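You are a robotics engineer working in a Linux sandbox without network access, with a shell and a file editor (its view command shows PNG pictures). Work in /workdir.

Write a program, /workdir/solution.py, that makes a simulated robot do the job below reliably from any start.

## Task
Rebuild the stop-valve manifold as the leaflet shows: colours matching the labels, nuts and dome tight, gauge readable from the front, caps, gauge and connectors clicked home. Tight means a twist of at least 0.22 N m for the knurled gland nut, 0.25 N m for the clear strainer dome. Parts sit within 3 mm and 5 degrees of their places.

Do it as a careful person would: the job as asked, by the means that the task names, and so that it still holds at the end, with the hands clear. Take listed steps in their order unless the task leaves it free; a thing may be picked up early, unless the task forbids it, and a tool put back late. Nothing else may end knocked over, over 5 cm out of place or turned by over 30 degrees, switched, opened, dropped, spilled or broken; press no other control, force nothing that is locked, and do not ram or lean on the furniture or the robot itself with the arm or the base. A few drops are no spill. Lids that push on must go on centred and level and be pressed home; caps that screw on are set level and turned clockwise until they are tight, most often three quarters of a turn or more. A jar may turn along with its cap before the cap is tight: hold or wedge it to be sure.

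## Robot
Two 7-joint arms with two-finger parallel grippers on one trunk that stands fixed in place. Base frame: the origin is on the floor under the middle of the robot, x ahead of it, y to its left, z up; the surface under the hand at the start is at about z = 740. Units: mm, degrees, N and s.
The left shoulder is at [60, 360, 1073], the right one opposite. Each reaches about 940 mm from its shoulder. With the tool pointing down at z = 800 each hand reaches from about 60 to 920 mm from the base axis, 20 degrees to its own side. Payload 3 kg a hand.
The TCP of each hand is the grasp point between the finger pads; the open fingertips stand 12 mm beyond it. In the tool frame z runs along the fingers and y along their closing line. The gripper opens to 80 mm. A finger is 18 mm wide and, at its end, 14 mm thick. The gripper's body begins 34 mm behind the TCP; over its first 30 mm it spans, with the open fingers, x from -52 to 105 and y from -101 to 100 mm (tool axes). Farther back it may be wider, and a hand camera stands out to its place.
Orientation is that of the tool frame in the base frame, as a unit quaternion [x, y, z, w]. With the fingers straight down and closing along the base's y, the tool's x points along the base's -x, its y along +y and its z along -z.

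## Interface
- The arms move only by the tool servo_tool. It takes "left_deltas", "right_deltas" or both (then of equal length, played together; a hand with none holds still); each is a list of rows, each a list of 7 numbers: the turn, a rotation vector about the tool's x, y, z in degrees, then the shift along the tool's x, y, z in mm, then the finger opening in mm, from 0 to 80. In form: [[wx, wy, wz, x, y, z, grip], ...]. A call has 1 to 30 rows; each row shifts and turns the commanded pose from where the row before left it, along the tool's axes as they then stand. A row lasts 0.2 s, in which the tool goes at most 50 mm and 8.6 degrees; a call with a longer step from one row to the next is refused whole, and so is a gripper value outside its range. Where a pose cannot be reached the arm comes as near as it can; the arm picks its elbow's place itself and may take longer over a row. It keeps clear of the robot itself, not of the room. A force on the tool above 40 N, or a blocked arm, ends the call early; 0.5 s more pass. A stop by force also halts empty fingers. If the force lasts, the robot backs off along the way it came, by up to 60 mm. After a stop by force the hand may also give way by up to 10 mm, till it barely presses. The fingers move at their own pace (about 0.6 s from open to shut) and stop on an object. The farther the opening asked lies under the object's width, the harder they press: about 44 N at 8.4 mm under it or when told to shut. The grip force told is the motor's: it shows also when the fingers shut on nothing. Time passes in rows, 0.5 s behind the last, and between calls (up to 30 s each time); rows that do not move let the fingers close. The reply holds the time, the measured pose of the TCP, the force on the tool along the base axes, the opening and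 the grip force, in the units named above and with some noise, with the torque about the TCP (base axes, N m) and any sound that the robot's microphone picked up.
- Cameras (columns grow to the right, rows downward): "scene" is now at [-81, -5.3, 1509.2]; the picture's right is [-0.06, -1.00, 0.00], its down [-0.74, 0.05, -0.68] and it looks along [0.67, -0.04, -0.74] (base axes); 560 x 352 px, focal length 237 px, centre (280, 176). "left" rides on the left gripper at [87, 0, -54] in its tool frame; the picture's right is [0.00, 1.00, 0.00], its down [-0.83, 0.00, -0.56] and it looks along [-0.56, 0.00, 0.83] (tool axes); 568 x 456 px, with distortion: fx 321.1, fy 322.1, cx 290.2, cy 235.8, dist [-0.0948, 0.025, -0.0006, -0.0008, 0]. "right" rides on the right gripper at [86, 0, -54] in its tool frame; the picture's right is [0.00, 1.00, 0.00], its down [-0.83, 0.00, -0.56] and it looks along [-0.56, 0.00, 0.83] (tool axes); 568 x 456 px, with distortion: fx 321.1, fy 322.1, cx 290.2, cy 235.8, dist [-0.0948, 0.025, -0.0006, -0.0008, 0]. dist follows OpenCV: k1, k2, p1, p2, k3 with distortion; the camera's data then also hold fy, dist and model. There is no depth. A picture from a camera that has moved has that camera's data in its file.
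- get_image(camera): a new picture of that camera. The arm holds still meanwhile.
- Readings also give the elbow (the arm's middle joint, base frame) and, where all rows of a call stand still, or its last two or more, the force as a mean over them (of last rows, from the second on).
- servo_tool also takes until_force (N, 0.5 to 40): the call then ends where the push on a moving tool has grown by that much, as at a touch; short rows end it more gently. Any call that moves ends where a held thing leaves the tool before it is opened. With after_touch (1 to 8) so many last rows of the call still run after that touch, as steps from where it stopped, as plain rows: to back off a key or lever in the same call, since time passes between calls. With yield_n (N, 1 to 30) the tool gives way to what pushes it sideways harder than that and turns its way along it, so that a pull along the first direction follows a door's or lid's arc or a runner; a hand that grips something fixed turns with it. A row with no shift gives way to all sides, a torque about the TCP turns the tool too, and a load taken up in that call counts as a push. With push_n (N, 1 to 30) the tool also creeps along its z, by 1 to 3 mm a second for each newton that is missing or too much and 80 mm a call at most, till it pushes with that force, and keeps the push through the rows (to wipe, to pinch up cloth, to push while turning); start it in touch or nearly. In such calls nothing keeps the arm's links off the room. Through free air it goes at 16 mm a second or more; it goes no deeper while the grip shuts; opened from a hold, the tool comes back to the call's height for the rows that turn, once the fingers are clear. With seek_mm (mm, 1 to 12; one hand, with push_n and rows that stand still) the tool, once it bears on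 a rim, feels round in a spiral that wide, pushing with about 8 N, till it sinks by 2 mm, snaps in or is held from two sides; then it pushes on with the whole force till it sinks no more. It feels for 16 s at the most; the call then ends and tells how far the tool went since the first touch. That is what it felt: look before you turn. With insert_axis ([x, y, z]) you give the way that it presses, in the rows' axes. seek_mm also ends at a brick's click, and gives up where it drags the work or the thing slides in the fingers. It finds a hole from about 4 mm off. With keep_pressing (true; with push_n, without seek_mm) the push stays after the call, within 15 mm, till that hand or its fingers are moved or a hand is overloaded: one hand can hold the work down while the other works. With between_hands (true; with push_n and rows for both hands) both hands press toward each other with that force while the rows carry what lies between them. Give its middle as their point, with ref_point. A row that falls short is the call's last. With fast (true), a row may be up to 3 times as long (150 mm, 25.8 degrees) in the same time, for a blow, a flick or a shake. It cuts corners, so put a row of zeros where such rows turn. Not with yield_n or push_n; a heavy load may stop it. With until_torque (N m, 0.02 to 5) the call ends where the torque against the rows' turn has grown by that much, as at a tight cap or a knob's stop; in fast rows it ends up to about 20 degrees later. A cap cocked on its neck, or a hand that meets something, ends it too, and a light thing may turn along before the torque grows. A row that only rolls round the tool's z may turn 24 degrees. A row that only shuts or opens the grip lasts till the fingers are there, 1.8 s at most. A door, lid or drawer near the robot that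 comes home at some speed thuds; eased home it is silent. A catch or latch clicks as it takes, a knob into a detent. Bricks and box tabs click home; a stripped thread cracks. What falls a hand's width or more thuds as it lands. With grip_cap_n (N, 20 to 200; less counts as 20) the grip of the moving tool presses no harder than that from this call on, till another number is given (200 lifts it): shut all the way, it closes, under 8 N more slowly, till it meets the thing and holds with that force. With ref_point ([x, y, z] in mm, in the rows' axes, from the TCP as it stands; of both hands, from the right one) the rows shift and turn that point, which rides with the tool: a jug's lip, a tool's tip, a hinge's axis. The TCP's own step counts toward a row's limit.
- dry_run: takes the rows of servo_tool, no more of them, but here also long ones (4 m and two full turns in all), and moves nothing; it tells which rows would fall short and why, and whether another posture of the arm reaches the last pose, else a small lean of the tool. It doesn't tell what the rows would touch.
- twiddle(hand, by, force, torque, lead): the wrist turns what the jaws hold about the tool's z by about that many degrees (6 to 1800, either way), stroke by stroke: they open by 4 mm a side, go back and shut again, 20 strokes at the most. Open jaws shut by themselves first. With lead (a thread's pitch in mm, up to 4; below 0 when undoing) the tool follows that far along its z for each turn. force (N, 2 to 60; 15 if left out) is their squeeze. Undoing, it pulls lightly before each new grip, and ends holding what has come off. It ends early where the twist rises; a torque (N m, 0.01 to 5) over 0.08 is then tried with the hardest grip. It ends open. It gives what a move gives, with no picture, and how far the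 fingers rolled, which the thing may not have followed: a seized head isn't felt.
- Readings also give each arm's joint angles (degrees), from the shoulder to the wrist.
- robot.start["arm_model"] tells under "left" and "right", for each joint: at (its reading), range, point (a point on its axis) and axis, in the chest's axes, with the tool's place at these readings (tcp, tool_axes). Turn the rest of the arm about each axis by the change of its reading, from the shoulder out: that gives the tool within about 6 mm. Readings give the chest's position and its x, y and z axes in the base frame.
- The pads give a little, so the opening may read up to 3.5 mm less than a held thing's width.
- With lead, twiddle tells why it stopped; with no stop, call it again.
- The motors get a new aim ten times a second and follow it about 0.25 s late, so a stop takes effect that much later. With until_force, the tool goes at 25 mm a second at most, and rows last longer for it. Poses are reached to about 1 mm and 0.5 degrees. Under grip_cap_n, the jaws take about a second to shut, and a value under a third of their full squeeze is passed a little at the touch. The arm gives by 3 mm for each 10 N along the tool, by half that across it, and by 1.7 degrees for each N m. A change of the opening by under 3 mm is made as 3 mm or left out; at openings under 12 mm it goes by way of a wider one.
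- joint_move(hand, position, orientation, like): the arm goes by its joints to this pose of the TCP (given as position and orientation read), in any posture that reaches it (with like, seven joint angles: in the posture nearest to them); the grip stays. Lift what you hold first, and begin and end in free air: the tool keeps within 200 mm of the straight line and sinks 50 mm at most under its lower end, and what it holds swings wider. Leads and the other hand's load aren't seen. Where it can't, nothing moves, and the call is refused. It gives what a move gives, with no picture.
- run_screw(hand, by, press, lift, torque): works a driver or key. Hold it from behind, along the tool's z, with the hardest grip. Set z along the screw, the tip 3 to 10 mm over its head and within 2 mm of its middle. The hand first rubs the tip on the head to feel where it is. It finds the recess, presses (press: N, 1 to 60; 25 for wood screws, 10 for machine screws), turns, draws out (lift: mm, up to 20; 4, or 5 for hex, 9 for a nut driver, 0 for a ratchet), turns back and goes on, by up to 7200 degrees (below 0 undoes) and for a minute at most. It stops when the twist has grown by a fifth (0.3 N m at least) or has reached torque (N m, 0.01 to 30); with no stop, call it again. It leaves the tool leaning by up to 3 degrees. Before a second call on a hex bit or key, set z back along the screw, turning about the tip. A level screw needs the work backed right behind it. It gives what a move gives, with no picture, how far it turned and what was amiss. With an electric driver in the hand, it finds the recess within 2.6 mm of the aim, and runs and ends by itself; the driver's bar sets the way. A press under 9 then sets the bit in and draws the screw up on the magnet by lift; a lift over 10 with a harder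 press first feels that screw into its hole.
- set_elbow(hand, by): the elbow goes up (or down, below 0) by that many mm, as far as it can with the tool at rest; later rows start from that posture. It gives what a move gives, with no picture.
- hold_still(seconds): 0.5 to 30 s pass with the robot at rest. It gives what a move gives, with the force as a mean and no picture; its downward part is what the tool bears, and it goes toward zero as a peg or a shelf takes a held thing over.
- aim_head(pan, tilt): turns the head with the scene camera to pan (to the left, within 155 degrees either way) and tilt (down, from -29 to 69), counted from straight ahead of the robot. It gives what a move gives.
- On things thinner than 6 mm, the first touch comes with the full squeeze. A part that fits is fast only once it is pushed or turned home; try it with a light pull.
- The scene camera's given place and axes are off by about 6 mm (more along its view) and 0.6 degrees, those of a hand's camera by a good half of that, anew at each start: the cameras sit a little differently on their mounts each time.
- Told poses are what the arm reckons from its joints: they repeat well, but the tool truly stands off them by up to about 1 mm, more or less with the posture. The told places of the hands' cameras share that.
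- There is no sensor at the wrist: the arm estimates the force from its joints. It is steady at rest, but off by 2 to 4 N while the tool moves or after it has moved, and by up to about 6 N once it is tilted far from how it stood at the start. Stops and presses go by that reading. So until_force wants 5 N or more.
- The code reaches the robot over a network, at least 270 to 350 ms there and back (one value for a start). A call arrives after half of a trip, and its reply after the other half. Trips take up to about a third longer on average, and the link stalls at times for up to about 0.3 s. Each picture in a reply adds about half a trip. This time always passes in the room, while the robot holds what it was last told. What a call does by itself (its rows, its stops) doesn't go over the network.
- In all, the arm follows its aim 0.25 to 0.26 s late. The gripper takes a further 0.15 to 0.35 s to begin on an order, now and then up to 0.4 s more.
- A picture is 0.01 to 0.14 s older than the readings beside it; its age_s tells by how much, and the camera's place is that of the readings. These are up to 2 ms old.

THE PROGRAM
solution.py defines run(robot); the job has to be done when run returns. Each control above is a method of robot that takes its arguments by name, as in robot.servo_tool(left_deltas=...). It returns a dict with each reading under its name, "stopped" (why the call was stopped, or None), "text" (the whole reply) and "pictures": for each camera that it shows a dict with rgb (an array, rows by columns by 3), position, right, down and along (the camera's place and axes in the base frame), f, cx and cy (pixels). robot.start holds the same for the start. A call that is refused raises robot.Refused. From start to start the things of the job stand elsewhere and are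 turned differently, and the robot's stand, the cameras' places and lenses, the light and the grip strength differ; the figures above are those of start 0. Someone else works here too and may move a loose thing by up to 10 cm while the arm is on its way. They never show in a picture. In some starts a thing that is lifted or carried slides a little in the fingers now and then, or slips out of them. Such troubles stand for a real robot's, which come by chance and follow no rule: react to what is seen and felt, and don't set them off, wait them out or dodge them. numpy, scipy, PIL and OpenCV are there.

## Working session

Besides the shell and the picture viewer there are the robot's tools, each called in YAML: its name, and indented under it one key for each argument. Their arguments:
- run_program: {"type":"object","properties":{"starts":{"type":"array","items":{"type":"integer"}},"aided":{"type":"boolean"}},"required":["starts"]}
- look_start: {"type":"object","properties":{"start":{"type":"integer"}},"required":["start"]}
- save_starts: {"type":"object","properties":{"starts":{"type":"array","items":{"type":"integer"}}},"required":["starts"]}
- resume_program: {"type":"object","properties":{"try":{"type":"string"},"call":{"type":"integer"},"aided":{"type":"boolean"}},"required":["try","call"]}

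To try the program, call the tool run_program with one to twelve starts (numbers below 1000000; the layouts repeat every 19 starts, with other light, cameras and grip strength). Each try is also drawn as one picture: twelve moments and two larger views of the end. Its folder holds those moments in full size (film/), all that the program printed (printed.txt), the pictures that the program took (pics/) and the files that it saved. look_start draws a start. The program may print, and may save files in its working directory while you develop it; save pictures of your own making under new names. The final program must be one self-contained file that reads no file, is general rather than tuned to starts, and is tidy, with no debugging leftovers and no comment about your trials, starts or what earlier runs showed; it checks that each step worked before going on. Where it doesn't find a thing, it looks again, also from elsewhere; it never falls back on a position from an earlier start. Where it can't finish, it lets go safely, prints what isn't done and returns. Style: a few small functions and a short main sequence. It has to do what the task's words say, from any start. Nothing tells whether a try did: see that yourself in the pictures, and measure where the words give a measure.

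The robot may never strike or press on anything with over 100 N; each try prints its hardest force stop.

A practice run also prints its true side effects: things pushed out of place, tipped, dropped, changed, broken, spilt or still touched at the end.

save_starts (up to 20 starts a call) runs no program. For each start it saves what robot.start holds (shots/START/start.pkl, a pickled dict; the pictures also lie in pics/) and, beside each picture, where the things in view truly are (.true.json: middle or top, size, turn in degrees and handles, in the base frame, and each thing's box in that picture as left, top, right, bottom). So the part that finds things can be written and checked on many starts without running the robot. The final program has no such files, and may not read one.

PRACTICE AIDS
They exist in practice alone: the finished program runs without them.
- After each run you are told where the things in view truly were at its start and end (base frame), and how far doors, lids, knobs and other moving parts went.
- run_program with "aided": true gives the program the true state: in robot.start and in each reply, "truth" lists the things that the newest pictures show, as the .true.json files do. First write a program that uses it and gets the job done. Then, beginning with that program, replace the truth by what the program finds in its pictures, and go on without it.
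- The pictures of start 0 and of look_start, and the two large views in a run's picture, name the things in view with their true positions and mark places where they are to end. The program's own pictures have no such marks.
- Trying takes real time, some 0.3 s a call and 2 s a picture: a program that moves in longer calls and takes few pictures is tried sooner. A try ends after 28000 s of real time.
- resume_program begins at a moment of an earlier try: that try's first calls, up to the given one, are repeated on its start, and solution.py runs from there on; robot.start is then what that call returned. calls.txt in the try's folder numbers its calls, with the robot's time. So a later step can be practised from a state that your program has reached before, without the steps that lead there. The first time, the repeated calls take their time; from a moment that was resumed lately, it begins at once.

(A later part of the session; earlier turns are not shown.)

```bash
cd /workdir && cat src/c_shapes.py src/d_match.py src/d_search.py
```

```text
# ---------------------------------------------------------------- shapes

# colour: log(red/green), log(blue/green), log brightness against white paper; then their spreads
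COLOURS = {
    "red": (1.02, -0.1, -1.15, 0.28, 0.14, 0.6), "blue": (-0.35, 0.59, -1.05, 0.16, 0.14, 0.6),
    "green": (-0.6, -0.52, -1.25, 0.2, 0.15, 0.6), "orange": (0.72, -0.68, -1.0, 0.1, 0.14, 0.5),
    "brass": (0.23, -0.82, -0.82, 0.1, 0.22, 0.6), "black": (0.04, 0.0, -1.47, 0.08, 0.08, 0.32),
    "steel": (0.05, -0.03, -0.95, 0.1, 0.12, 0.55), "white": (0.0, 0.0, -0.35, 0.06, 0.07, 0.45),
    "clear": (-0.2, 0.15, -0.68, 0.1, 0.08, 0.5), "sheen": (-0.2, 0.15, -0.55, 0.08, 0.07, 0.5),
    "dark": (0.1, -0.1, -2.1, 0.3, 0.3, 0.55),
}


@dataclass(frozen=True)
class Ring:
    """A tube about an upright axis through (x, y). A body is a tuple of them; those not drawn only hide others."""
    bottom: float
    top: float
    outer: float
    inner: float
    colour: str
    x: float = 0.0
    y: float = 0.0
    lobes: float = 0.0
    drawn: bool = True

    def at(self, angles, radius, z):
        if radius == self.outer:
            radius = radius - self.lobes * np.cos(8 * angles)
        return np.stack(np.broadcast_arrays(self.x + radius * np.cos(angles), self.y + radius * np.sin(angles), z), -1)

    def holds(self, points):
        x, y = points[..., 0] - self.x, points[..., 1] - self.y
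        radius = np.hypot(x, y)
        outer = self.outer - self.lobes * np.cos(8 * np.arctan2(y, x)) if self.lobes else self.outer
        return ((radius < outer - 0.1) & (radius >= self.inner * 1.01)
                & (points[..., 2] > self.bottom + 0.05) & (points[..., 2] < self.top - 0.05))


def in_sight(body, points, eye):
    """Which points of a body the eye sees past the body itself."""
    path = points[:, None] + unit(eye - points)[:, None] * np.geomspace(0.8, 90, 30)[:, None]
    return ~np.any([ring.holds(path).any(1) for ring in body], 0)


def outline(body, eye):
    """Points and directions of the edges at which the eye sees past a body's rings, in the body's axes."""
    points, tangents = [], []
    for ring in (ring for ring in body if ring.drawn):
        spots, ways = [], []
        for radius, z in itertools.product({ring.outer, ring.inner} - {0}, (ring.bottom, ring.top)):
            angles = np.linspace(0, 2 * np.pi, 8 * int(2 + radius / 4), endpoint=False)
            spots.append(ring.at(angles, radius, z))
            ways.append(ring.at(angles + 0.02, radius, z) - ring.at(angles - 0.02, radius, z))
        towards = eye[:2] - (ring.x, ring.y)
        if norm(towards) > 2 * ring.outer:
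            for side in (1, -1):
                angle = np.arctan2(towards[1], towards[0]) + side * np.arccos(ring.outer / norm(towards))
                spots.append(ring.at(angle, ring.outer, np.arange(ring.bottom + 1.5, ring.top - 1, 2.5)))
                ways.append(np.tile(UP, (len(spots[-1]), 1)))
        spots, ways = np.concatenate(spots), np.concatenate(ways)
        beyond = spots + 1.2 * unit(spots - eye)
        crease = np.any([other.holds(beyond) for other in body if other.colour == ring.colour], 0)
        points.append(spots[~crease])
        tangents.append(ways[~crease])
    points, tangents = np.concatenate(points), unit(np.concatenate(tangents))
    seen = in_sight(body, points, eye)
    return points[seen], tangents[seen]


def skin(body, eye):
    """For each colour of a body, points well within the faces that the eye sees."""
    patches = {}
    angles = np.arange(12) * np.pi / 6
    for ring in (ring for ring in body if ring.drawn):
        radii = (ring.outer + ring.inner) / 2, max(ring.outer - 2, (ring.outer + ring.inner) / 2)
        points = [ring.at(angles, radius - 0.01, z) for radius in radii for z in (ring.bottom, ring.top)]
        facing = [np.full(12, abs(unit(eye)[2]) > 0.3)] * 4
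        for z in np.arange(ring.bottom + 4, ring.top - 2, 6):
            points.append(ring.at(angles, ring.outer, z))
            facing.append(np.c_[np.cos(angles), np.sin(angles)] @ unit(eye)[:2] > 0.35)
        points = np.concatenate(points)[np.concatenate(facing)]
        patches.setdefault(ring.colour, []).append(points[in_sight(body, points, eye)])
    return {colour: np.concatenate(points) for colour, points in patches.items() if sum(map(len, points))}


@cache
def shell(body, spacing):
    """Points all over the outside of a body."""
    points = []
    for ring in body:
        angles = np.linspace(0, 2 * np.pi, int(7 * ring.outer / spacing) + 4)
        points += [ring.at(angles, ring.outer, z) for z in np.arange(ring.bottom, ring.top, spacing)]
        points += [ring.at(angles, radius, z) for radius in np.arange(ring.outer, ring.inner, -spacing)
                   for z in (ring.bottom, ring.top)]
    return np.concatenate(points)


# ---------------------------------------------------------------- the parts and the manifold

@dataclass(frozen=True)
class Kind:
    """A kind of part. Heights count from its foot, that of the seat from the table."""
    name: str
    body: tuple
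    grips: tuple            # height of the pads' middle, and the part's width there
    seat: float             # where its foot ends up
    travel: float = 0.0     # the last stretch, over which it is screwed or pressed home
    screws: bool = False
    clicks: bool = False
    period: float = 0.0     # the turn after which it looks the same, if it is not round
    wall: float = 0.0       # the radius of the pads' middle, if it is taken by its wall
    reversible: bool = False

    @property
    def height(self):
        return self.body[-1].top

    @property
    def middle(self):
        return np.array([0, 0, self.height / 2])

    @property
    def tall(self):
        return self.height > 40


def cartridge(colour):
    body = (Ring(0.8, 20.3, 9.8, 0, colour), Ring(20.3, 35, 6.8, 0, colour), Ring(35, 45.6, 4.9, 0, "brass"),
            Ring(45.6, 53.6, 3.4, 0, "brass"))
    return Kind(f"{colour} cartridge", body, ((33, 14), (46, 10)), 46)


def cap(colour):
    body = Ring(0.6, 9, 9.3, 3.8, colour), Ring(9, 12.9, 9.3, 0, colour)
    return Kind(f"{colour} cap", body, ((12, 19),), 92.5, travel=2, clicks=True)


NUT = Kind("gland nut", (Ring(0.8, 12, 18.5, 14.5, "brass"), Ring(12, 14.8, 18.5, 7.3, "brass")),
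           ((13, 38),), 55, travel=5, screws=True)
WHEEL = Kind("handwheel", (Ring(1.5, 10.7, 21, 4.9, "black", lobes=0.7),), ((11, 44),), 80, period=45, reversible=True)
SEAL = Kind("sealing ring", (Ring(0.1, 7.9, 25.9, 19.7, "orange"),), ((12.5, 8),), 46,
            travel=19, wall=21.8, reversible=True)
STRAINER = Kind("strainer", (Ring(0, 0.2, 9.7, 0, "dark"), Ring(1, 55, 12.7, 0, "steel"), Ring(55.8, 56, 9.7, 0, "dark")),
                ((45, 26),), 46, reversible=True)
DOME = Kind("dome", (Ring(0.8, 16.1, 25.6, 23.6, "clear"), Ring(16.2, 16.5, 25.7, 23.6, "sheen"),
                     Ring(1, 49.5, 23.4, 0, "dark", drawn=False), Ring(50, 50.3, 19.6, 0, "sheen"),
                     Ring(16.6, 53, 23.7, 23.5, "clear")), ((40, 47.5), (29, 47.5)), 54, travel=6, screws=True)
GAUGE = Kind("gauge", (Ring(0.5, 14, 6, 0, "brass"), Ring(14, 24, 8.5, 0, "brass"), Ring(24, 41.6, 19.7, 0, "steel"),
                       Ring(41.6, 42.4, 18.1, 0, "white")), ((36, 40), (42, 40)), 32, travel=5, clicks=True, period=360)
CONNECTOR = Kind("connector", (Ring(0.5, 14.7, 7.4, 2.7, "white"), Ring(14.7, 26.9, 11.4, 2.7, "white"),
                               Ring(26.9, 48.8, 5.5, 2.7, "white")), ((41, 12),), 24, travel=9.5, clicks=True)

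# The manifold's axes start on the table under its first valve: x away from the labels, y toward the strainer.
VALVES = [(0, y) for y in (0, -66, -132)]
OUTLETS = [(-58, y) for _, y in VALVES]
BOWL, SOCKET = (0, 130), (0, 63)
PORTS = (*(Ring(46, 65, 14.2, 10.4, "brass", *port) for port in VALVES),
         *(Ring(14, 37, 12.5, 8, "brass", *port) for port in OUTLETS),
         Ring(46, 65, 19.2, 13.7, "brass", *BOWL), Ring(34, 45.5, 14, 6.5, "brass", *SOCKET))
PLATE = (-97, -175, 0), (38, 175, 8)
CASTING = np.concatenate([box(*PLATE, 1.4), box((-18, -154, 8), (18, 160, 46), 1.4), box((-11, 160, 8), (11, 178, 40), 1.4),
                          *(box((x, y - 9, 8), (0, y + 9, 30), 1.4) for x, y in OUTLETS),
                          shell((Ring(8, 46, 28, 0, "brass", *BOWL),), 1.4)])


def leaflet(colours):
    """The parts and their ports in the leaflet's order, given the colours of the three labels."""
    return [*zip(map(cartridge, colours), VALVES), *((NUT, port) for port in VALVES),
            *((WHEEL, port) for port in VALVES), *zip(map(cap, colours), VALVES),
            (SEAL, BOWL), (STRAINER, BOWL), (DOME, BOWL), (GAUGE, SOCKET), *((CONNECTOR, port) for port in OUTLETS)]


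def seated(kind, port):
    """A part's body on its seat, in the manifold's axes."""
    return tuple(replace(ring, bottom=ring.bottom + kind.seat, top=ring.top + kind.seat, x=port[0], y=port[1])
                 for ring in kind.body)


def hiding(body):
    return tuple(replace(ring, drawn=False) for ring in body)


# ---------------------------------------------------------------- finding things in pictures

def edge_pixels(view, body, pose):
    """The body's outline in a view: its points in the body's axes, their pixels and their normals there."""
    points, tangents = outline(body, pose.local(view.pos))
    pixels = view.project(pose.apply(points))
    return points, pixels, unit(view.project(pose.apply(points + 0.1 * tangents)) - pixels)[:, ::-1] * [1, -1]


def rate(views, body, pose, shifts=np.zeros((1, 3))):
    """How well, up to 1, the views' edges and colours agree with the body at each shift of its pose."""
    edges, colours = [], {}
    for view in views:
        points, pixels, normals = edge_pixels(view, body, pose)
        middle = pose.apply(points.mean(0))
        slides = (view.project(middle + shifts) - view.project(middle))[:, None]
        doubled = np.c_[normals[:, 0] ** 2 - normals[:, 1] ** 2, 2 * normals.prod(1)]
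        edges.append([np.sum(sample(view.edges, pixels + slides) * doubled, -1), sample(view.mask, pixels + slides)])
        for colour, spots in skin(body, pose.local(view.pos)).items():
            spots = view.project(pose.apply(spots)) + slides
            seen = sample(view.mask, spots)
            colours.setdefault(colour, []).append([likeness(sample(view.shades, spots), colour) * seen, seen])

    def mean(samples, prior):
        values, weights = np.concatenate(samples, -1).sum(-1)
        return np.maximum(values + prior, 0) / (weights + 10)

    return mean(edges, 0) * np.prod([mean(samples, 3) for samples in colours.values()], 0) ** (0.5 / len(colours))


def edge_offsets(view, pixels, normals, reach):
    """How far along each normal the nearest strong edge lies, and how much that is worth."""
    steps = np.arange(-reach - 1, reach + 1.01, 0.25)
    profile = sample(view.tones, pixels[:, None] + normals[:, None] * steps[:, None])
    rise = norm(profile[:, 4:] - profile[:, :-4], axis=-1)
    peak = np.argmax(rise * np.exp(-0.5 * (steps[2:-2] / reach) ** 2), 1)
    rise = rise * (np.abs(np.arange(rise.shape[1]) - peak[:, None]) <= 5)
    strength = rise.max(1)
    mass = np.maximum(rise - 0.7 * strength[:, None], 1e-9)
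    worth = strength ** 2 / (strength ** 2 + 0.03 ** 2) * (sample(view.mask, pixels) > 0.99)
    return mass @ steps[2:-2] / mass.sum(1), worth


def refine(views, body, pose, ways, reaches):
    """Lays the body's outline on the views' edges. Ways are rows of shift and turn, as large as is likely."""
    pivot, spent = shell(body, 6).mean(0), np.zeros(len(ways))
    for reach in reaches:
        slopes, measures = [], []
        for view in views:
            points, pixels, normals = edge_pixels(view, body, pose)
            measures.append(edge_offsets(view, pixels, normals, reach))
            slopes.append([np.sum((view.project(pose.moved(0.01 * way, pivot).apply(points)) - pixels) * normals, 1)
                           for way in ways])
        slopes, (offsets, worth) = 100 * np.hstack(slopes), np.hstack(measures)
        step = np.zeros(len(ways))
        for scale in np.geomspace(reach, 0.6, 5):
            weighted = slopes * worth / (1 + ((offsets - step @ slopes) / scale) ** 2)
            step = np.linalg.solve(weighted @ slopes.T + 2 * np.eye(len(step)), weighted @ offsets - 2 * spent)
        pose, spent = pose.moved(step @ ways, pivot), spent + step
    return pose


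def freedoms(shifts, turns=(0, 0, 0)):
    ways = np.diag([*shifts, *turns]).astype(float)
    return ways[ways.any(1)]


def settle(views, body, pose, ways, span=4.5, reaches=(3, 2, 1.5)):
    """The best pose of the body within a span of the given one, and its rating."""
    shifts = ground((-span, span, -span, span), 1.0, 0).reshape(-1, 3)
    pose = refine(views, body, pose.shifted(shifts[rate(views, body, pose, shifts).argmax()]), ways, reaches)
    return pose, rate(views, body, pose)[0]


def best_views(views, point, count=6):
    around = point + ground((-30, 30, -30, 30), 20, 0)
    return sorted(views, key=lambda view: -sample(view.mask, view.project(around)).mean() ** 3
                  * view.faces(point) / norm(view.pos - point))[:count]


def read_dial(views, pose):
    """The gauge's pose, turned about its axis so that its x points to the top of the dial."""
    angles = np.radians(np.arange(360))
    spots = pose.apply([GAUGE.body[-1].at(angles, radius, GAUGE.height) for radius in np.arange(3, 14.1, 0.5)])
    darkness = 0
    for view in views:
        pixels = view.project(spots)
        grey = sample(view.tones[..., 0], pixels)
        dark = np.clip(1 - grey / ndimage.maximum_filter1d(grey, 41, mode="wrap"), 0, 0.3) * sample(view.mask, pixels)
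        darkness = darkness + np.sqrt(dark).mean(0)
    needle = np.argmax(ndimage.gaussian_filter1d(darkness, 2, mode="wrap"))
    return Pose(pose.pos, pose.rot @ turn([0, 0, needle - 135]))


def read_labels(views, manifold):
    """The colours of the three labels, from the first valve on."""
    def match(colour, valve):
        spots = manifold.apply(ground((-90, -78, valve[1] - 20, valve[1] + 20), 2, 8))
        return sum(likeness(sample(view.shades, view.project(spots)), colour).mean()
                   for view in best_views(views, spots[0, 0]))
    return max(itertools.permutations(("red", "blue", "green")), key=lambda colours: sum(map(match, colours, VALVES)))


class Focus:
    """Many views laid over each other on level planes: each plane shows sharply what lies at its height."""
    LAYER = 4.0

    def __init__(self, views, area=AREA):
        self.views, self.area, self.planes = views, area, {}

    def plane(self, layer):
        """The edges and shades of a plane."""
        if layer not in self.planes:
            coarse = ground(self.area, 5 * CELL, TABLE + layer * self.LAYER)
            total = 1e-6
            for view in self.views:
                weight = np.clip(unit(view.pos - coarse)[..., 2:], 0, 1) ** 6 * view.faces(coarse)[..., None]
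                fine = cv2.resize(np.float32(np.dstack([view.project(coarse), weight])), None, fx=5, fy=5)
                seen = cv2.remap(view.masked, fine[..., :2].copy(), None, cv2.INTER_LINEAR)
                total = total + seen * fine[..., 2:] / np.float32([*view.white, 255])
            balanced = total[..., :3] / total[..., 3:]
            self.planes[layer] = edges_of(tones_of(balanced), total[..., 3] > 0.01), shades_of(balanced)
        return self.planes[layer]

    def gather(self, points, maps):
        """The mean, for each cell as the origin, of what maps(layer, index) holds at the points."""
        cells = np.round((points - TABLE * UP) / (-CELL, -CELL, self.LAYER)).astype(int)
        return sum(np.roll(maps(layer, i), (x, y), (0, 1)) for i, (x, y, layer) in enumerate(cells)) / len(cells)

    def scores(self, body, pose, colour_map):
        """How well the body, seen from above, fits when its pose is shifted to each cell."""
        eye = pose.local(pose.pos + 1e4 * UP)
        points, tangents = outline(body, eye)
        x, y, _ = (tangents @ pose.rot.T).T
        doubled = np.float32([x * x - y * y, -2 * x * y]).T
        edges = self.gather(pose.apply(points), lambda layer, i: cv2.transform(self.plane(layer)[0], doubled[i:i + 1]))
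        colours = [self.gather(pose.apply(spots), lambda layer, _: colour_map(layer, colour))
                   for colour, spots in skin(body, eye).items()]
        return np.maximum(edges, 0) * np.prod(colours, 0) ** (0.5 / len(colours))

    def proposals(self, body, poses, count):
        """The likeliest places of a body, each in the best of the poses (which stand over the origin)."""
        colour_map = lru_cache(40)(lambda layer, colour: likeness(self.plane(layer)[1], colour))
        best = choice = 0
        for index, pose in enumerate(poses):
            scores = self.scores(body, pose, colour_map)
            best, choice = np.maximum(best, scores), np.where(scores > best, index, choice)
        peaks = np.argwhere(best == cv2.dilate(best, np.ones((11, 11))))
        peaks = peaks[np.argsort(-best[tuple(peaks.T)])[:count]]
        cells = ground(self.area, CELL, 0)
        return [poses[choice[i, j]].shifted(cells[i, j]) for i, j in peaks]
```

```bash
cd /workdir && cat src/e_room.py; cat lg.sh; cat data.py; cat t40.py; cat exp.sh; cat exphead.py; ls; ls runs | tail -20
```

```text
# ---------------------------------------------------------------- room to move

def cells_of(points, cell=CELL):
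    """The indices of the points in a map of the area."""
    counts = np.subtract(AREA[1::2], AREA[::2]) // cell
    return tuple(np.clip((points[..., :2] - AREA[::2]) // cell, 0, counts - 1).astype(int).T)


def disc(radius):
    return cv2.getStructuringElement(cv2.MORPH_ELLIPSE, (2 * int(np.ceil(radius / CELL)) + 1,) * 2)


def stereo_points(first, second):
    """What two views taken side by side both see, matched in their pictures of the table's plane."""
    a, b = sorted((first, second), key=lambda view: view.pos[1])
    step = 1.5
    grid = ground((a.pos[0] - 10, a.pos[0] + 900, a.pos[1] - 700, a.pos[1] + 520), step, TABLE)
    pixels = a.project(grid), b.project(grid)
    matcher = cv2.StereoSGBM_create(-8, 112, 5, P1=600, P2=3600, disp12MaxDiff=1, uniquenessRatio=8,
                                    speckleWindowSize=80, speckleRange=1, mode=cv2.STEREO_SGBM_MODE_SGBM_3WAY)
    shift = matcher.compute(sample(a.rgb, pixels[0]), sample(b.rgb, pixels[1])) / 16
    columns = np.clip(np.arange(shift.shape[1]) - np.round(shift).astype(int), 0, shift.shape[1] - 1)
    good = (shift > -8) & (sample(a.mask, pixels[0]) * np.take_along_axis(sample(b.mask, pixels[1]), columns, 1) > 0.99)
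    share = shift[good] * step / (shift[good] * step + b.pos[1] - a.pos[1])
    return grid[good] + share[:, None] * (a.pos - grid[good])


def relief(views):
    """The height of everything in the area; zero where it was not seen."""
    maps = []
    for first, second in zip(views, views[1:]):
        if abs(first.pos[0] - second.pos[0]) < 10 and 40 < abs(first.pos[1] - second.pos[1]) < 100:
            points = stereo_points(first, second)
            maps.append(np.zeros(ground(AREA, 2 * CELL, 0).shape[:2], np.float32))
            np.maximum.at(maps[-1], cells_of(points, 2 * CELL), points[:, 2])
    maps = np.sort(maps, 0)[::-1]
    heights = np.take_along_axis(maps, np.maximum(1, ((maps > 0).sum(0) - 1) // 2)[None], 0)[0]
    return cv2.resize(cv2.medianBlur(heights, 3), None, fx=2, fy=2, interpolation=cv2.INTER_NEAREST)


def mosaic(views, points):
    """How white the views show points, up to about 1."""
    total = 1e-9
    for view in views:
        weight = view.faces(points) * (300 / norm(points - view.pos, axis=-1)) ** 4
        total = total + sample(view.masked, view.project(points)) * weight[..., None] / [*view.white, 255]
    return total[..., :3].min(-1) / total[..., 3]


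def leaflets(views, nearest):
    """The height map of the leaflets that lean back behind the work: white paper that is sharp on a leaning plane."""
    slope, feet = np.tan(np.radians(30)), nearest + np.arange(0, 81, 3)
    rise, y, _ = np.moveaxis(ground((30, 140, *AREA[2:]), CELL, 0), -1, 0)
    greys = [mosaic(views, np.dstack([foot + slope * rise, y, TABLE + rise])) for foot in feet]
    white = ndimage.grey_closing(np.percentile(greys, 75, axis=1), (1, 11))
    paper = white > np.percentile(white, [10, 60]).mean()
    sharp = ndimage.uniform_filter1d(np.square(np.diff(greys, axis=1)).sum(1), 31)
    best = ndimage.median_filter(filled(sharp.argmax(0), ndimage.binary_erosion(paper.all(0), iterations=8)), 31)
    heights = np.minimum(ground(AREA, CELL, 0)[..., 0] - feet[best], 290 * slope) / slope
    return np.float32((TABLE + heights) * (heights > 0) * paper[best, np.arange(len(best))])


def filled(values, known):
    """The values, each unknown one replaced by the nearest that is known."""
    return values[tuple(ndimage.distance_transform_edt(~known, return_distances=False, return_indices=True))]


def painted(clouds):
    """The height map of clouds of points."""
    heights = np.zeros(ground(AREA, CELL, 0).shape[:2], np.float32)
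    for points in clouds:
        np.maximum.at(heights, cells_of(points), points[:, 2])
    return heights


@cache
def hand_points(opening):
    """Points on the gripper and its camera, in the tool's axes."""
    finger = np.concatenate([box((-9, 0, -5.5), (9, 14, 11.5), 4), box((-9, 8, -14), (9, 20, -7), 4),
                             box((-9, 14, -34), (9, 26, -17), 4)]) + (0, opening / 2, 0)
    return np.concatenate([finger, finger * (1, -1, 1), box((-21, -102, -115), (21, 102, -34), 7),
                           box((-52, -14, -82), (-27, 14, -45), 7), box((74, -14, -83), (110, 14, -50), 7),
                           box((21, -14, -115), (95, 14, -70), 9)])


class Space:
    """Tells how near points come to the measured things and to the scenery, whose heights tend to read high."""
    COSTS = {14: 0, 8: 0.5, 4: 1.5, 2: 4, 0: 7}

    def __init__(self, things, scenery):
        self.things, self.heights = things, np.maximum(things, scenery)
        self.solid, self.core = cv2.dilate(things, disc(2)), cv2.erode(scenery, disc(2))
        self.maps = {margin: cv2.dilate(self.heights, disc(margin)) + margin for margin in self.COSTS}

    def overlap(self, points, floor=TABLE):
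        """How far the points have to rise to be just clear of the measured things and a floor."""
        return np.max(np.maximum(self.solid[cells_of(points)], floor) + 1.5 - points[:, 2])

    def crowding(self, points):
        """Zero with room to spare, more with less, infinite in touch."""
        if self.overlap(points) > 0:
            return np.inf
        cells, heights = cells_of(points), points[:, 2]
        for margin, cost in self.COSTS.items():
            depth = np.max(self.maps[margin][cells] - heights)
            if depth < 0:
                return cost
        if depth > 15:
            depth = 6 + max(0, np.max(self.core[cells] - heights))
        return 8 + depth if depth < 21 else np.inf

    def shortfall(self, points):
        """How far the points have to rise to have room to spare, also over a part that stands where none is known."""
        return np.max(np.maximum(self.maps[14][cells_of(points)], TABLE + 66) - points[:, 2])
#!/bin/bash
# lg.sh folder from to : compact log
sed -n "/$2/,/${3:-zzzz}/p" /workdir/runs/$1/log.txt | grep -v "stroke [0-9]* \[.*\] $\|until_torque\|TOUCH$" | sed -e 's/  */ /g' -e 's/; the commanded.*//' -e 's/it sank and bears.*/OK/' -e 's/stopped in row [0-9]* ([a-z]* hand)//' -e 's/the [a-z]* tool went since the first touch/went/' -e "s/servo_tool //" -e 's/clicked //' | cut -c1-${W:-175}
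import glob,pickle,json,re,numpy as np,cv2
def folder(s): return [d for d in glob.glob('/workdir/runs/01[012]_start*') if d.endswith('start%d'%s)][0]
def survey(s):
    d=folder(s); S=pickle.load(open(d+'/survey.pkl','rb'))
    fs=[f for f in sorted(glob.glob(d+'/pics/*.png')) if not f.split('/')[-1].startswith('000') and 'scene' not in f]
    assert len(fs)==len(S['log'])
    T={}
    for f,l in zip(fs,S['log']):
        l['pic']['rgb']=cv2.imread(f)[:,:,::-1].copy(); l['file']=f
        for t in l['truth']: T[(t['name'],tuple(t['centre']))]=t
    for t in S['scene_truth']: T[(t['name'],tuple(t['centre']))]=t
    return S['log'],list(T.values()),S['model']
def views(s,n=12):
    from sol import View,paper_white,Pose
    log,T,m=survey(s); M=pickle.load(open('/workdir/mounts2.pkl','rb'))
    V={h:[View(l['pic'],Pose(l['pos'],l['rot']),l['gap'],M[s,h],None) for l in log if l['hand']==h][:n] for h in('left','right')}
    for h in V:
        w=paper_white(V[h][:12])
        for v in V[h]: v.white=w
    return V,T
def draw(v,body,pose,size=200,half=None,tag=''):
    import sol
    pts,px,n=sol.edge_pixels(v,body,pose); c=(px.min(0)+px.max(0))/2; r=half or int(np.ptp(px,axis=0).max()/2*1.25+4)
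    k=size/(2*r); A=np.array([[-k,0,size/2+k*c[0]],[0,-k,size/2+k*c[1]]])
    im=cv2.warpAffine((255*(v.rgb[:,:,::-1]/255)**.75).astype(np.uint8),A,(size,size),flags=cv2.INTER_CUBIC)
    ok=sol.sample(v.mask,px)>.99
    for p,o in zip(px@A[:,:2].T+A[:,2],ok): cv2.circle(im,(int(p[0]*8),int(p[1]*8)),6,(0,255,0) if o else (255,0,255),-1,cv2.LINE_AA,3)
    cv2.putText(im,tag,(2,11),0,.38,(0,255,255))
    return im
def sheet(ims,cols,name='/workdir/pics/m1.png'):
    ims=list(ims)
    while len(ims)%cols: ims.append(ims[0]*0)
    cv2.imwrite(name,np.vstack([np.hstack(ims[i:i+cols]) for i in range(0,len(ims),cols)]))
def body_of(n):
    import sol
    c=n.split()[0]
    return sol.cartridge_body(c) if 'cartridge' in n else sol.cap_body(c) if 'cap' in n else sol.NUT if 'nut' in n else sol.WHEEL if 'wheel' in n else sol.SEAL if 'ring' in n else sol.CONNECTOR if 'conn' in n else sol.STRAINER if 'gauze' in n else sol.DOME if 'dome' in n else sol.GAUGE
def run13():
    from sol import View,Pose
    L=pickle.load(open('/workdir/runs/013_start11/log.pkl','rb')); M=pickle.load(open('/workdir/mounts2.pkl','rb'))
    fs=[f for f in sorted(glob.glob('/workdir/runs/013_start11/pics/*.png')) if not f.split('/')[-1].startswith('000')]
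    V,T=views(11); out=[]
    for l,f in zip(L,fs):
        l['pic']['rgb']=cv2.imread(f)[:,:,::-1].copy()
        out.append(View(l['pic'],Pose(l['pos'],l['rot']),l['gap'],M[11,l['hand']],V[l['hand']][0].white))
    return out,L
def logged(folder):
    import sol
    L=pickle.load(open('/workdir/runs/'+folder+'/views.pkl','rb'))
    fs=[f for f in sorted(glob.glob('/workdir/runs/'+folder+'/pics/*.png'),key=lambda f:int(f.split('/')[-1].split('_')[0])) if not f.split('/')[-1].startswith('000')]
    assert len(fs)==len(L['views']),(len(fs),len(L['views']))
    last={l['hand']:l for l in L['views']}
    def get(i):
        l=L['views'][i]; pic=dict(l['pic'],rgb=cv2.imread(fs[i])[:,:,::-1].copy())
        v=sol.View(pic,sol.Pose(*l['tool']),l['gap'],last[l['hand']]['mount'],last[l['hand']]['white']); v.truth=l['truth']; v.number=i
        return v
    return L,get
def kind_named(name):
    import sol
    return {k.name:k for k,_ in sol.leaflet(('red','blue','green'))}[name]
def true_pose(truths,kind,near):
    import sol
    c=[t for t in truths if kind.name.split()[-1] in t['name'] and not('dome' in t['name'] and kind.name=='strainer') and 'thumb' not in t['name']]
    if not c: return None
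    t=min(c,key=lambda t:np.linalg.norm(t['centre'][:2]-near[:2]))
    if np.linalg.norm(t['centre'][:2]-near[:2])>8: return None
    return sol.Pose(np.array([*t['centre'][:2],t['foot_top_z'][0]],float)),t
from data import *; from sol import *
L,get=logged('027_start11')
ev=[e for e in L['events'] if e['what']=='inhand' and e['kind']=='dome'][0]
ims=[]
for i in (111,112,113):
    v=get(i); ims.append(draw(v,DOME.body,v.tool.outer(Pose(*ev['pose'])),420,half=150,tag=str(i)))
sheet(ims,3)
for i in (113,114): print([(t['name'],t['centre'],t.get('tilt')) for t in get(i).truth if 'dome' in t['name'] or 'gauze' in t['name'] or 'ring' in t['name']])
#!/bin/bash
# exp.sh file.py : solution.py = sol.py + experiment
cd /workdir; python3 build.py; cat sol.py exphead.py $1 > solution.py; python3 -m py_compile solution.py && echo built

np.set_printoptions(precision=2, suppress=True, linewidth=200)
import re as _re, time as _time
class R:
    def __init__(s, r): s._r = r; s.start = r.start; s.Refused = r.Refused; s.quiet = False
    def __getattr__(s, name):
        def f(**k):
            t = _time.time(); r = getattr(s._r, name)(**k); s.last = r
            h = k.get('hand') or k.get('camera') or ('left' if 'left_deltas' in k else 'right')
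            if name != 'get_image' and not s.quiet:
                extra = [l for l in r['text'].split('\n') if any(w in l for w in ('heard', 'stopped', 'rolled', 'first touch', 'seek', 'felt'))]
                rot = Rotation.from_quat(r[h + '_orientation']).as_matrix()
                print('%.0fs/%.0f' % (r['clock'], _time.time() - t), name[:5], {a: b for a, b in k.items() if 'deltas' not in a and a not in ('hand', 'insert_axis')}, np.array(r[h + '_position']), 'yaw %.0f' % (heading(rot[:, 1]) - 90), 'F', np.array(r[h + '_force']), 'Tz', r[h + '_ft_torque'][2], 'gap', r[h + '_finger_gap'], r[h + '_grip_force'], ' | '.join(extra).replace('the force on the tool changed by as much as was asked', 'TOUCH')[:130])
            return r
        return f
    def truth(s, hand, *words):
        r = s.get_image(camera=hand)
        print('   truth', [(t['name'][-12:], list(map(float, t['centre'])), t.get('tilt'), t.get('yaw')) for t in r.get('truth', []) if any(w in t['name'] for w in words)])
__pycache__
a.txt
b.txt
ba.py
benches
build.py
c1.py
c2.py
c3.py
c4.py
c5.py
cols.pkl
crop.py
data.py
deta.pkl
detb.pkl
dev.py
dev.sh
e1.py
e2.py
e3.py
e4.py
e5.py
e6.py
e7.py
e8.py
e9.py
ed.py
exp.sh
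exphead.py
fitdims.py
gal.py
h1.py
harness.py
hooks.py
k1.py
k10.py
k11.py
k12.py
k2.py
k3.py
k4.py
k5.py
k6.py
k7.py
k8.py
k8a.txt
k8b.txt
k9.py
k9a.txt
lg.sh
lib.py
m1.py
m2.py
m3.py
m4.py
means.pkl
mock.py
mont.py
mounts.pkl
mounts2.pkl
pics
runs
shades.pkl
shots
sol.py
solution.py
src
src_v1
st.py
st2.py
start0
t1.py
t2.py
t3.py
t30.py
t31.py
t32.py
t33.py
t34.py
t35.py
t36.py
t37.py
t38.py
t4.py
t40.py
t41.py
t42.py
t43.py
t44.py
t45.py
t46.py
t47.py
t5.py
t6.py
tab.py
truths.pkl
v1.py
v2.py
022_start13
023_start13
024_start11
024_start13
024_start3
024_start7
025_start11
026_start11
027_start0
027_start11
027_start3
027_start8
028_start8
029_start8
030_start17
031_start17
032_start11
032_start17
032_start18
032_start8
```

```bash
cd /workdir && cat hooks.py harness.py; grep -n "dome\|gauge\|Not done" runs/032_start17/log.txt | cut -c1-200 | head -60
```

```text
def _p(r, pre, bench, parts, port):
    if not r.part: return _log('PLAN none', len(parts))
    part, g, direct = r.part, r.grasp, r.direct; kind = part.kind; _S['tag'] = kind.name
    _log('PLAN', kind.name, port, part.pose.pos, 'lean %.0f' % part.pose.lean, g.arm.hand, 'yaw %.0f tilt %.0f%s h %.0f c%.0f' % (g.yaw, g.tilt, ' BANK' * bool(g.bank), g.height, r.cost), '' if direct else 'STAGE', 't=%.0f cpu %.0fs J3 %s' % (_S['clock'], _time.process_time() - pre, [round(a.joints[2]) for a in bench.arms]))
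_wrap('plan', _p, lambda *a: _time.process_time())
def _o(r, pre, part, views, *a, **k):
    if _S['tag'] and a:
        s = r[0]
        _log('  seen #%d' % views[-1].number, s.pose.pos, 'lean %.0f spin %.0f' % (s.pose.lean, heading(s.pose.rot[:, 0])), 'rate %.2f last %.2f' % (r[1], rate(views[-1:], s.visible, s.pose)[0]), _truth(s))
        _ev('observe', views, kind=s.kind.name, pose=(s.pose.pos, s.pose.rot))
    elif _S.get('searching'): _S['cands'].append((r[1], r[0]))
_wrap('observed', _o, owner=Part)
_wrap('pick', lambda r, pre, b, part, g: _log('  held', g.arm.held.pos, _ang(g.arm.held), 'gap', g.arm.gap))
def _ih(r, pre, kind, held, view):
    _log('  inhand #%d' % view.number, 'r %.2f' % rate([view], kind.body, view.tool.outer(held))[0], '' if r is held else 'SLID %s %s r %.2f' % (r.apply(kind.middle) - held.apply(kind.middle), _ang(r) - _ang(held), rate([view], kind.body, view.tool.outer(r))[0]))
    _ev('inhand', [view], kind=kind.name, pose=(held.pos, held.rot))
_wrap('in_hand', _ih)
_wrap('settle', lambda r, *a, **k: _S.update(rating=r[1]))
def _sp(r, pre, bench, port, views, cover=()):
    m = bench.manifold
    _log('  port', m.apply((*port, 0)), 'moved', m.apply((*port, 0)) - pre.apply((*port, 0)), 'yaw %.2f rate %.2f' % (heading(m.rot[:, 0]), _S['rating']))
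_wrap('sight', _sp, lambda b, *a: b.manifold, owner=Bench)
_wrap('sink', lambda r, pre, arm, st, f: _log('  sink', f, 'short %.1f' % (arm.station[2] - st[2]), 'side', (arm.station - st)[:2], 'yaw %.0f tilt %.1f' % tuple(arm.station[3:5])), owner=Arm)
_wrap('look', _look, owner=Arm)
def _in(r, pre, bench, kind, port, views):
    rises = np.arange(-3, 25, 0.5); x = rate(views, seated(kind, port) + hiding(PORTS + bench.fitted), bench.manifold, rises[:, None] * UP)
    seat = bench.seat(kind, port); extra = ''
    if kind == GAUGE: extra = 'dial %.1f' % wrap(heading(read_dial(views, seat).rot[:, 0]) - heading(seat.rot[:, 0]))
    _log('  INSPECT #%d' % (len(_VIEWS) - 1), kind.name, 'rise %.1f rate %.2f' % (rises[x.argmax()], x.max()), 'clicked', [a.clicked for a in bench.arms], _truth(Part(kind, seat)), extra)
    _ev('inspect', views, kind=kind.name, port=port, fitted=[tuple(vars(g).values()) for g in bench.fitted], pose=(bench.manifold.pos, bench.manifold.rot))
_wrap('seen_on', _in, owner=Bench)
def _sb(bench, part, port): _log('SEARCH', part.kind.name, part.middle); _S.update(tag='', searching=True, cands=[])
def _sa(r, pre, bench, part, port):
    _S['searching'] = False
    _log('FOUND' if not part.lost else 'NOT FOUND', part.middle, 'lean %.0f' % part.pose.lean, _truth(part), '#%d' % (len(_VIEWS) - 1))
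    _log('   truth', [(t['centre'], t['tilt']) for t in _S['truth'] if part.kind.name.split()[-1] in t['name']])
_wrap('search', _sa, _sb, owner=Bench)
def _f(r, pre, bench, kind, focus, groups, count):
    if _S.get('searching'):
        _log('   cands', *['%.2f %s L%.0f;' % (x, p.middle.round(), p.pose.lean) for x, p in sorted(_S['cands'], key=lambda c: -c[0])[:5]]); _S['cands'] = []
        _ev('find', focus.views, kind=kind.name, area=focus.area); _pk.dump(dict(loose=[(p.kind.name, p.pose.pos, p.pose.rot, p.lost) for p in bench.loose], fitted=[tuple(vars(g).values()) for g in bench.fitted], manifold=(bench.manifold.pos, bench.manifold.rot), scenery=bench.scenery.astype(np.float16)), open('find%d.pkl' % len(_VIEWS), 'wb'))
_wrap('find', _f, owner=Bench)
_wrap('survey', lambda r, pre, b, v: _log('SURVEY', len(b.known()), b.manifold.pos), owner=Bench)
_wrap('set_down', lambda r, pre, b, arm: _log('  SET DOWN', pre.middle, 'lean %.0f' % pre.pose.lean, 'lost', pre.lost, arm.station), lambda b, arm: arm.load)
def _r(r, pre, arm, yaw, lead=0.0, **k):
    if lead: _log('  stroke %.0f' % (pre - arm.station[3]), arm.station[:3], 'STOP' if r else '')
_wrap('roll', _r, lambda arm, *a, **k: arm.station[3], owner=Arm)
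_wrap('rake', lambda r, pre, b, part, h, e: _log('  RAKED', part.middle, h.yaw, h.tilt, e.short))
_wrap('resists', lambda r, pre, arm: _log('  PULL', r), owner=Arm)
_wrap('untwist', lambda r, pre, arm: _log('  untwist', pre, arm.joints), lambda arm: arm.joints, owner=Arm)
_print = print
def print(*a, **k):
    _print(*a, **k)
    if 'file' not in k: _print('[%d] PRINT' % _S['calls'], *a, file=_LOG, flush=True)


# ======== development harness
import pickle as _pk, time as _time, traceback as _tb
np.set_printoptions(precision=1, suppress=True, linewidth=200)
_LOG = open('log.txt', 'w'); _VIEWS = []; _S = dict(tag='', truth=[], calls=0, clock=0)
def _log(*a): print('[%d]' % _S['calls'], *a, file=_LOG, flush=True)
def _ang(p): return np.array([np.degrees(np.arcsin(p.rot[0, 2])), np.degrees(np.arcsin(p.rot[1, 2]))])
class _Robot:
    def __init__(self, robot): self._r = robot; self.start = robot.start; self.Refused = robot.Refused
    def __getattr__(self, name):
        def f(**k):
            r = getattr(self._r, name)(**k); _S['calls'] += 1; _S['clock'] = r.get('clock', _S['clock'])
            if r.get('truth'): _S['truth'] = r['truth']
            extra = [l for l in r['text'].split('\n') if any(w in l for w in ('heard', 'stopped', 'rolled', 'first touch', 'seek', 'felt'))]
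            if extra and name != 'dry_run':
                h = k.get('hand') or ('left' if 'left_deltas' in k else 'right')
                _log('   ', name, {a: b for a, b in k.items() if 'deltas' not in a and a != 'insert_axis'}, np.array(r[h + '_position']), 'F', np.array(r[h + '_force']), 'gap', r[h + '_finger_gap'], ' | '.join(extra).replace('the force on the tool changed by as much as was asked', 'TOUCH').replace("; the commanded pose now lies on the row's line, as far along as the tool got", '')[:260])
            return r
        return f
def _wrap(name, after=None, before=None, owner=None):
    owner = owner or globals(); get = (lambda: owner[name]) if isinstance(owner, dict) else (lambda: getattr(owner, name)); f = get()
    def g(*a, **k):
        pre = before(*a, **k) if before else None
        r = f(*a, **k)
        if after: after(r, pre, *a, **k)
        return r
    if isinstance(owner, dict): owner[name] = g
    else: setattr(owner, name, g)
def _look(v, pre, arm):
    _VIEWS.append(dict(tag=_S['tag'], call=_S['calls'], hand=arm.hand, tool=(v.tool.pos, v.tool.rot), gap=v.gap, mount=arm.mount, white=arm.white, truth=_S['truth'], pic={k: x for k, x in v.picture.items() if k != 'rgb'}))
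    v.number = len(_VIEWS) - 1
_EV = []
def _ev(what, views, **k): _EV.append(dict(what=what, views=[getattr(v, 'number', -1) for v in views], **k))
def _truth(part):
    c = [t for t in _S['truth'] if part.kind.name.split()[-1] in t['name']]
    if not c: return ''
    t = min(c, key=lambda t: norm(t['centre'][:2] - part.middle[:2])); return 'err %s' % (part.middle - t['centre'])
exec(open('/workdir/hooks.py').read())
_run = run
def run(robot):
    t = _time.time()
    try: _run(_Robot(robot))
    except Exception: _log(_tb.format_exc()); print(_tb.format_exc()[-500:])
    _pk.dump(dict(views=_VIEWS, events=_EV), open('views.pkl', 'wb')); print('calls', _S['calls'], 'clock', _S['clock'], 'real', round(_time.time() - t))
13:[73] PLAN dome (0, -66) [813.1 185.9 740. ] lean 0 left yaw 15 tilt 0 h 40 c19 STAGE t=134 cpu 5s J3 [11, -1]
245:[726] SEARCH dome [812.5 186.8 842.5]
249:[739] PLAN dome (0, 130) [809.2 190.1 793.5] lean 180 left yaw 0 tilt 40 h 40 c50 STAGE t=1483 cpu 3s J3 [33, -15]
252:[744] PRINT dome: it is not where it was seen
253:[744] SEARCH dome [809.6 193.  767. ]
257:[756] PLAN dome (0, 130) [809.2 190.6 793.5] lean 180 left yaw -135 tilt -50 h 29 c56 STAGE t=1528 cpu 5s J3 [10, -15]
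259:[759] PRINT dome: it is not where it was seen
260:[759] SEARCH dome [809.2 190.6 767. ]
264:[770] PLAN dome (0, 130) [809.3 190.3 793.5] lean 180 left yaw 15 tilt 40 BANK h 40 c56 STAGE t=1564 cpu 6s J3 [-21, -15]
266:[775] PRINT dome: it is not where it was seen
268:[775] PRINT dome: none is seen where a hand can take it
269:[775] PRINT Not done: dome
270:[775] PLAN gauge (0, 63) [ 737.3 -232.9  747.1] lean 0 right yaw -45 tilt 5 h 36 c8  t=1586 cpu 2s J3 [-49, -15]
```

```bash
cd /workdir && cat src/b_view.py
```

```text
# ---------------------------------------------------------------- cameras

def tones_of(balanced):
    """Brightness and two colour differences of a picture that is balanced against white paper."""
    mix = np.float32([[0.25, 0.3, 0.15], [1, -1, 0], [0.4, 0.5, -0.9]])
    return cv2.GaussianBlur(cv2.transform(balanced, mix), (0, 0), 0.8)


def edges_of(tones, mask):
    """Edge strength, up to 1, along the doubled angle of the edge's normal."""
    across, down = (cv2.Sobel(tones, -1, *order, scale=1 / 8) for order in ((1, 0), (0, 1)))
    xx, yy, xy = (np.einsum("ijk,ijk->ij", a, b) for a, b in ((across, across), (down, down), (across, down)))
    gain = mask / (xx + yy + (0.004 + 0.025 * tones[..., 0]) ** 2)
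    return cv2.merge([(xx - yy) * gain, 2 * xy * gain])


def shades_of(balanced):
    red, green, blue = cv2.split(cv2.GaussianBlur(balanced, (0, 0), 1.0) + 0.04)
    return np.log(cv2.merge([red / green, blue / green, (red + green + blue) / 3]))


def likeness(shades, colour):
    """How much shades look like a colour, from 0 to 1."""
    means, spreads = np.float32(COLOURS[colour]).reshape(2, 3)
    return np.exp(np.square(shades - means) @ (-0.5 / spreads ** 2))


class View:
    """A hand camera's picture with the tool's pose; the mount (shift, turn) corrects the camera's seat."""

    def __init__(self, picture, tool, gap, mount, white, hidden=()):
        self.picture, self.rgb, self.tool, self.gap = picture, picture["rgb"], tool, gap
        self.white, self.hidden = white, hidden
        self.focal = np.array([picture["f"], picture["fy"]])
        self.centre = np.array([picture["cx"], picture["cy"]])
        self.dist = np.asarray(picture["dist"], float)
        self.seat(mount)

    def seat(self, mount):
        self.mount = mount
        self.pos = self.tool.apply(MOUNT_PLACE + mount[:3])
        self.rot = self.tool.rot @ MOUNT_TURN @ turn(mount[3:])

    def without(self, points):
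        """The same view with what the points enclose masked out."""
        return View(self.picture, self.tool, self.gap, self.mount, self.white, [points])

    def project(self, points):
        local = (points - self.pos) @ self.rot
        flat = np.clip(local[..., :2] / np.maximum(local[..., 2:], 1.0), -3, 3)
        square = np.sum(flat * flat, -1, keepdims=True)
        k1, k2, p1, p2, _ = self.dist
        gain = 1 + k1 * square + k2 * square ** 2 + 2 * (flat @ [p2, p1])[..., None]
        return (flat * gain + square * [p2, p1]) * self.focal + self.centre

    def faces(self, points):
        return unit(points - self.pos) @ self.rot[:, 2] > 0.6

    def bearings(self, pixels):
        """Unit rays through pixels, in the camera's axes."""
        flat = cv2.undistortPoints(((pixels - self.centre) / self.focal)[:, None], np.eye(3), self.dist)[:, 0]
        return unit(np.c_[flat, np.ones(len(flat))])

    @cached_property
    def tones(self):
        return tones_of(np.float32(self.rgb / self.white))

    @cached_property
    def edges(self):
        return edges_of(self.tones, self.mask)

    @cached_property
    def shades(self):
        return shades_of(np.float32(self.rgb / self.white))

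    @cached_property
    def masked(self):
        return np.uint8(np.dstack([self.rgb * self.mask[..., None], 255 * self.mask]))

    @cached_property
    def mask(self):
        """Where the picture shows the room and not the fingers."""
        mask = np.zeros(self.rgb.shape[:2], np.float32)
        mask[3:-3, 3:-3] = 1
        sections = [(11, 0, 14), (-6, 0, 15), (-6, 8, 15), (-23, 15, 27), (-24, 13, 28), (-36, 13, 28)]
        fingers = [self.tool.apply([(x, side * (self.gap / 2 + y), z) for z, *span in pair for y in span for x in (-10, 10)])
                   for side in (1, -1) for pair in zip(sections, sections[1:])]
        for points in (*fingers, *self.hidden):
            cv2.fillConvexPoly(mask, cv2.convexHull(self.project(points).astype(np.int32)), 0)
        return cv2.erode(mask, np.ones((5, 5)))


def match_views(views):
    """Feature matches between all pairs of views, as (view indices, view indices, rays, rays)."""
    sift = cv2.SIFT_create(1200, contrastThreshold=0.015, enable_precise_upscale=True)
    found = [sift.detectAndCompute(cv2.cvtColor(v.rgb, cv2.COLOR_RGB2GRAY), v.mask.astype(np.uint8))
             for v in views]
    rays = [v.bearings(np.array([p.pt for p in points])) for v, (points, _) in zip(views, found)]
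    matches = []
    for i, j in itertools.combinations(range(len(views)), 2):
        good = [a for a, b in cv2.BFMatcher().knnMatch(found[i][1], found[j][1], k=2) if a.distance < 0.7 * b.distance]
        matches += [(i, j, rays[i][m.queryIdx], rays[j][m.trainIdx]) for m in good[:80] if len(good) > 12]
    return [np.array(column) for column in zip(*matches)]


def pad_shift(views, mount):
    """The camera's shift on its mount, from the edges of the open finger pads in the mean picture."""
    view = views[0]
    grey = cv2.GaussianBlur(np.sqrt(np.mean([v.rgb for v in views], (0, 3)), dtype=np.float32), (0, 0), 0.7)
    lines = [((9, 49.3, -3.5), (9, 49.3, 8), (0, 1, 0)), ((6, 48.55, -5.5), (-7, 48.55, -5.5), (0, 1, 0)),
             ((-9, 48, -5.44), (-9, 43, -5.44), (0, 0, -1)), ((9, 43, 9.27), (9, 48, 9.27), (0, 0, 1))]
    lines = np.concatenate([lines, np.multiply(lines, [1, -1, 1])]) @ view.tool.rot.T
    ends = view.tool.pos + lines[:, :2]

    def pixels(shift):
        view.seat(np.r_[shift, mount[3:]])
        return view.project(np.linspace(ends[:, 0], ends[:, 1], 8))

    shift = np.zeros(3)
    for reach in (32, 14, 6, 3):
        spots = pixels(shift)
        normal = unit(spots[-1] - spots[0])[:, ::-1] * [1, -1]
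        normal *= np.sign(np.sum(normal * (view.project(ends[:, 0] + lines[:, 2]) - spots[0]), 1, keepdims=True))
        steps = np.arange(-reach, reach + 0.1, 0.25)
        profile = sample(grey, spots[:, :, None] + normal[:, None] * steps[:, None]).mean(0)
        rise = np.gradient(profile, axis=1)
        weight = np.maximum(rise - 0.6 * rise.max(1, keepdims=True), 1e-9)
        goal = spots + normal * (weight @ steps / weight.sum(1))[:, None]
        shift = least_squares(lambda s: np.sum((pixels(s) - goal) * normal, -1).ravel(), shift, loss="soft_l1").x
    return shift


def calibrate(views):
    """The mount of the camera that took the views: its turn from their parallax, its shift from the fingers."""
    first, second, rays, other_rays = match_views(views)

    def misses(mount):
        for view in views:
            view.seat(mount)
        pos, rot = np.array([v.pos for v in views]), np.array([v.rot for v in views])
        a, b = np.einsum("nij,nj->ni", rot[first], rays), np.einsum("nij,nj->ni", rot[second], other_rays)
        base = unit(pos[second] - pos[first])
        spread = np.hypot(norm(np.cross(base, a), axis=1), norm(np.cross(base, b), axis=1))
        return views[0].focal[0] * np.sum(np.cross(a, b) * base, 1) / spread

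    mount = np.zeros(6)
    for scale in (2.0, 0.3):
        mount[:3] = pad_shift(views, mount)
        mount[3:] = least_squares(lambda t: misses(np.r_[mount[:3], t]), mount[3:], loss="cauchy", f_scale=scale).x
    mount[:3] = pad_shift(views, mount)
    for view in views:
        view.seat(mount)
    return mount


def paper_white(views):
    """The colour of the bright, plain things in the views."""
    pixels = np.concatenate([view.rgb[::4, ::4][view.mask[::4, ::4] > 0] for view in views])
    low, high = np.percentile(pixels.min(1), [90, 98])
    return pixels[(pixels.min(1) >= low) & (pixels.min(1) <= high)].mean(0)
```

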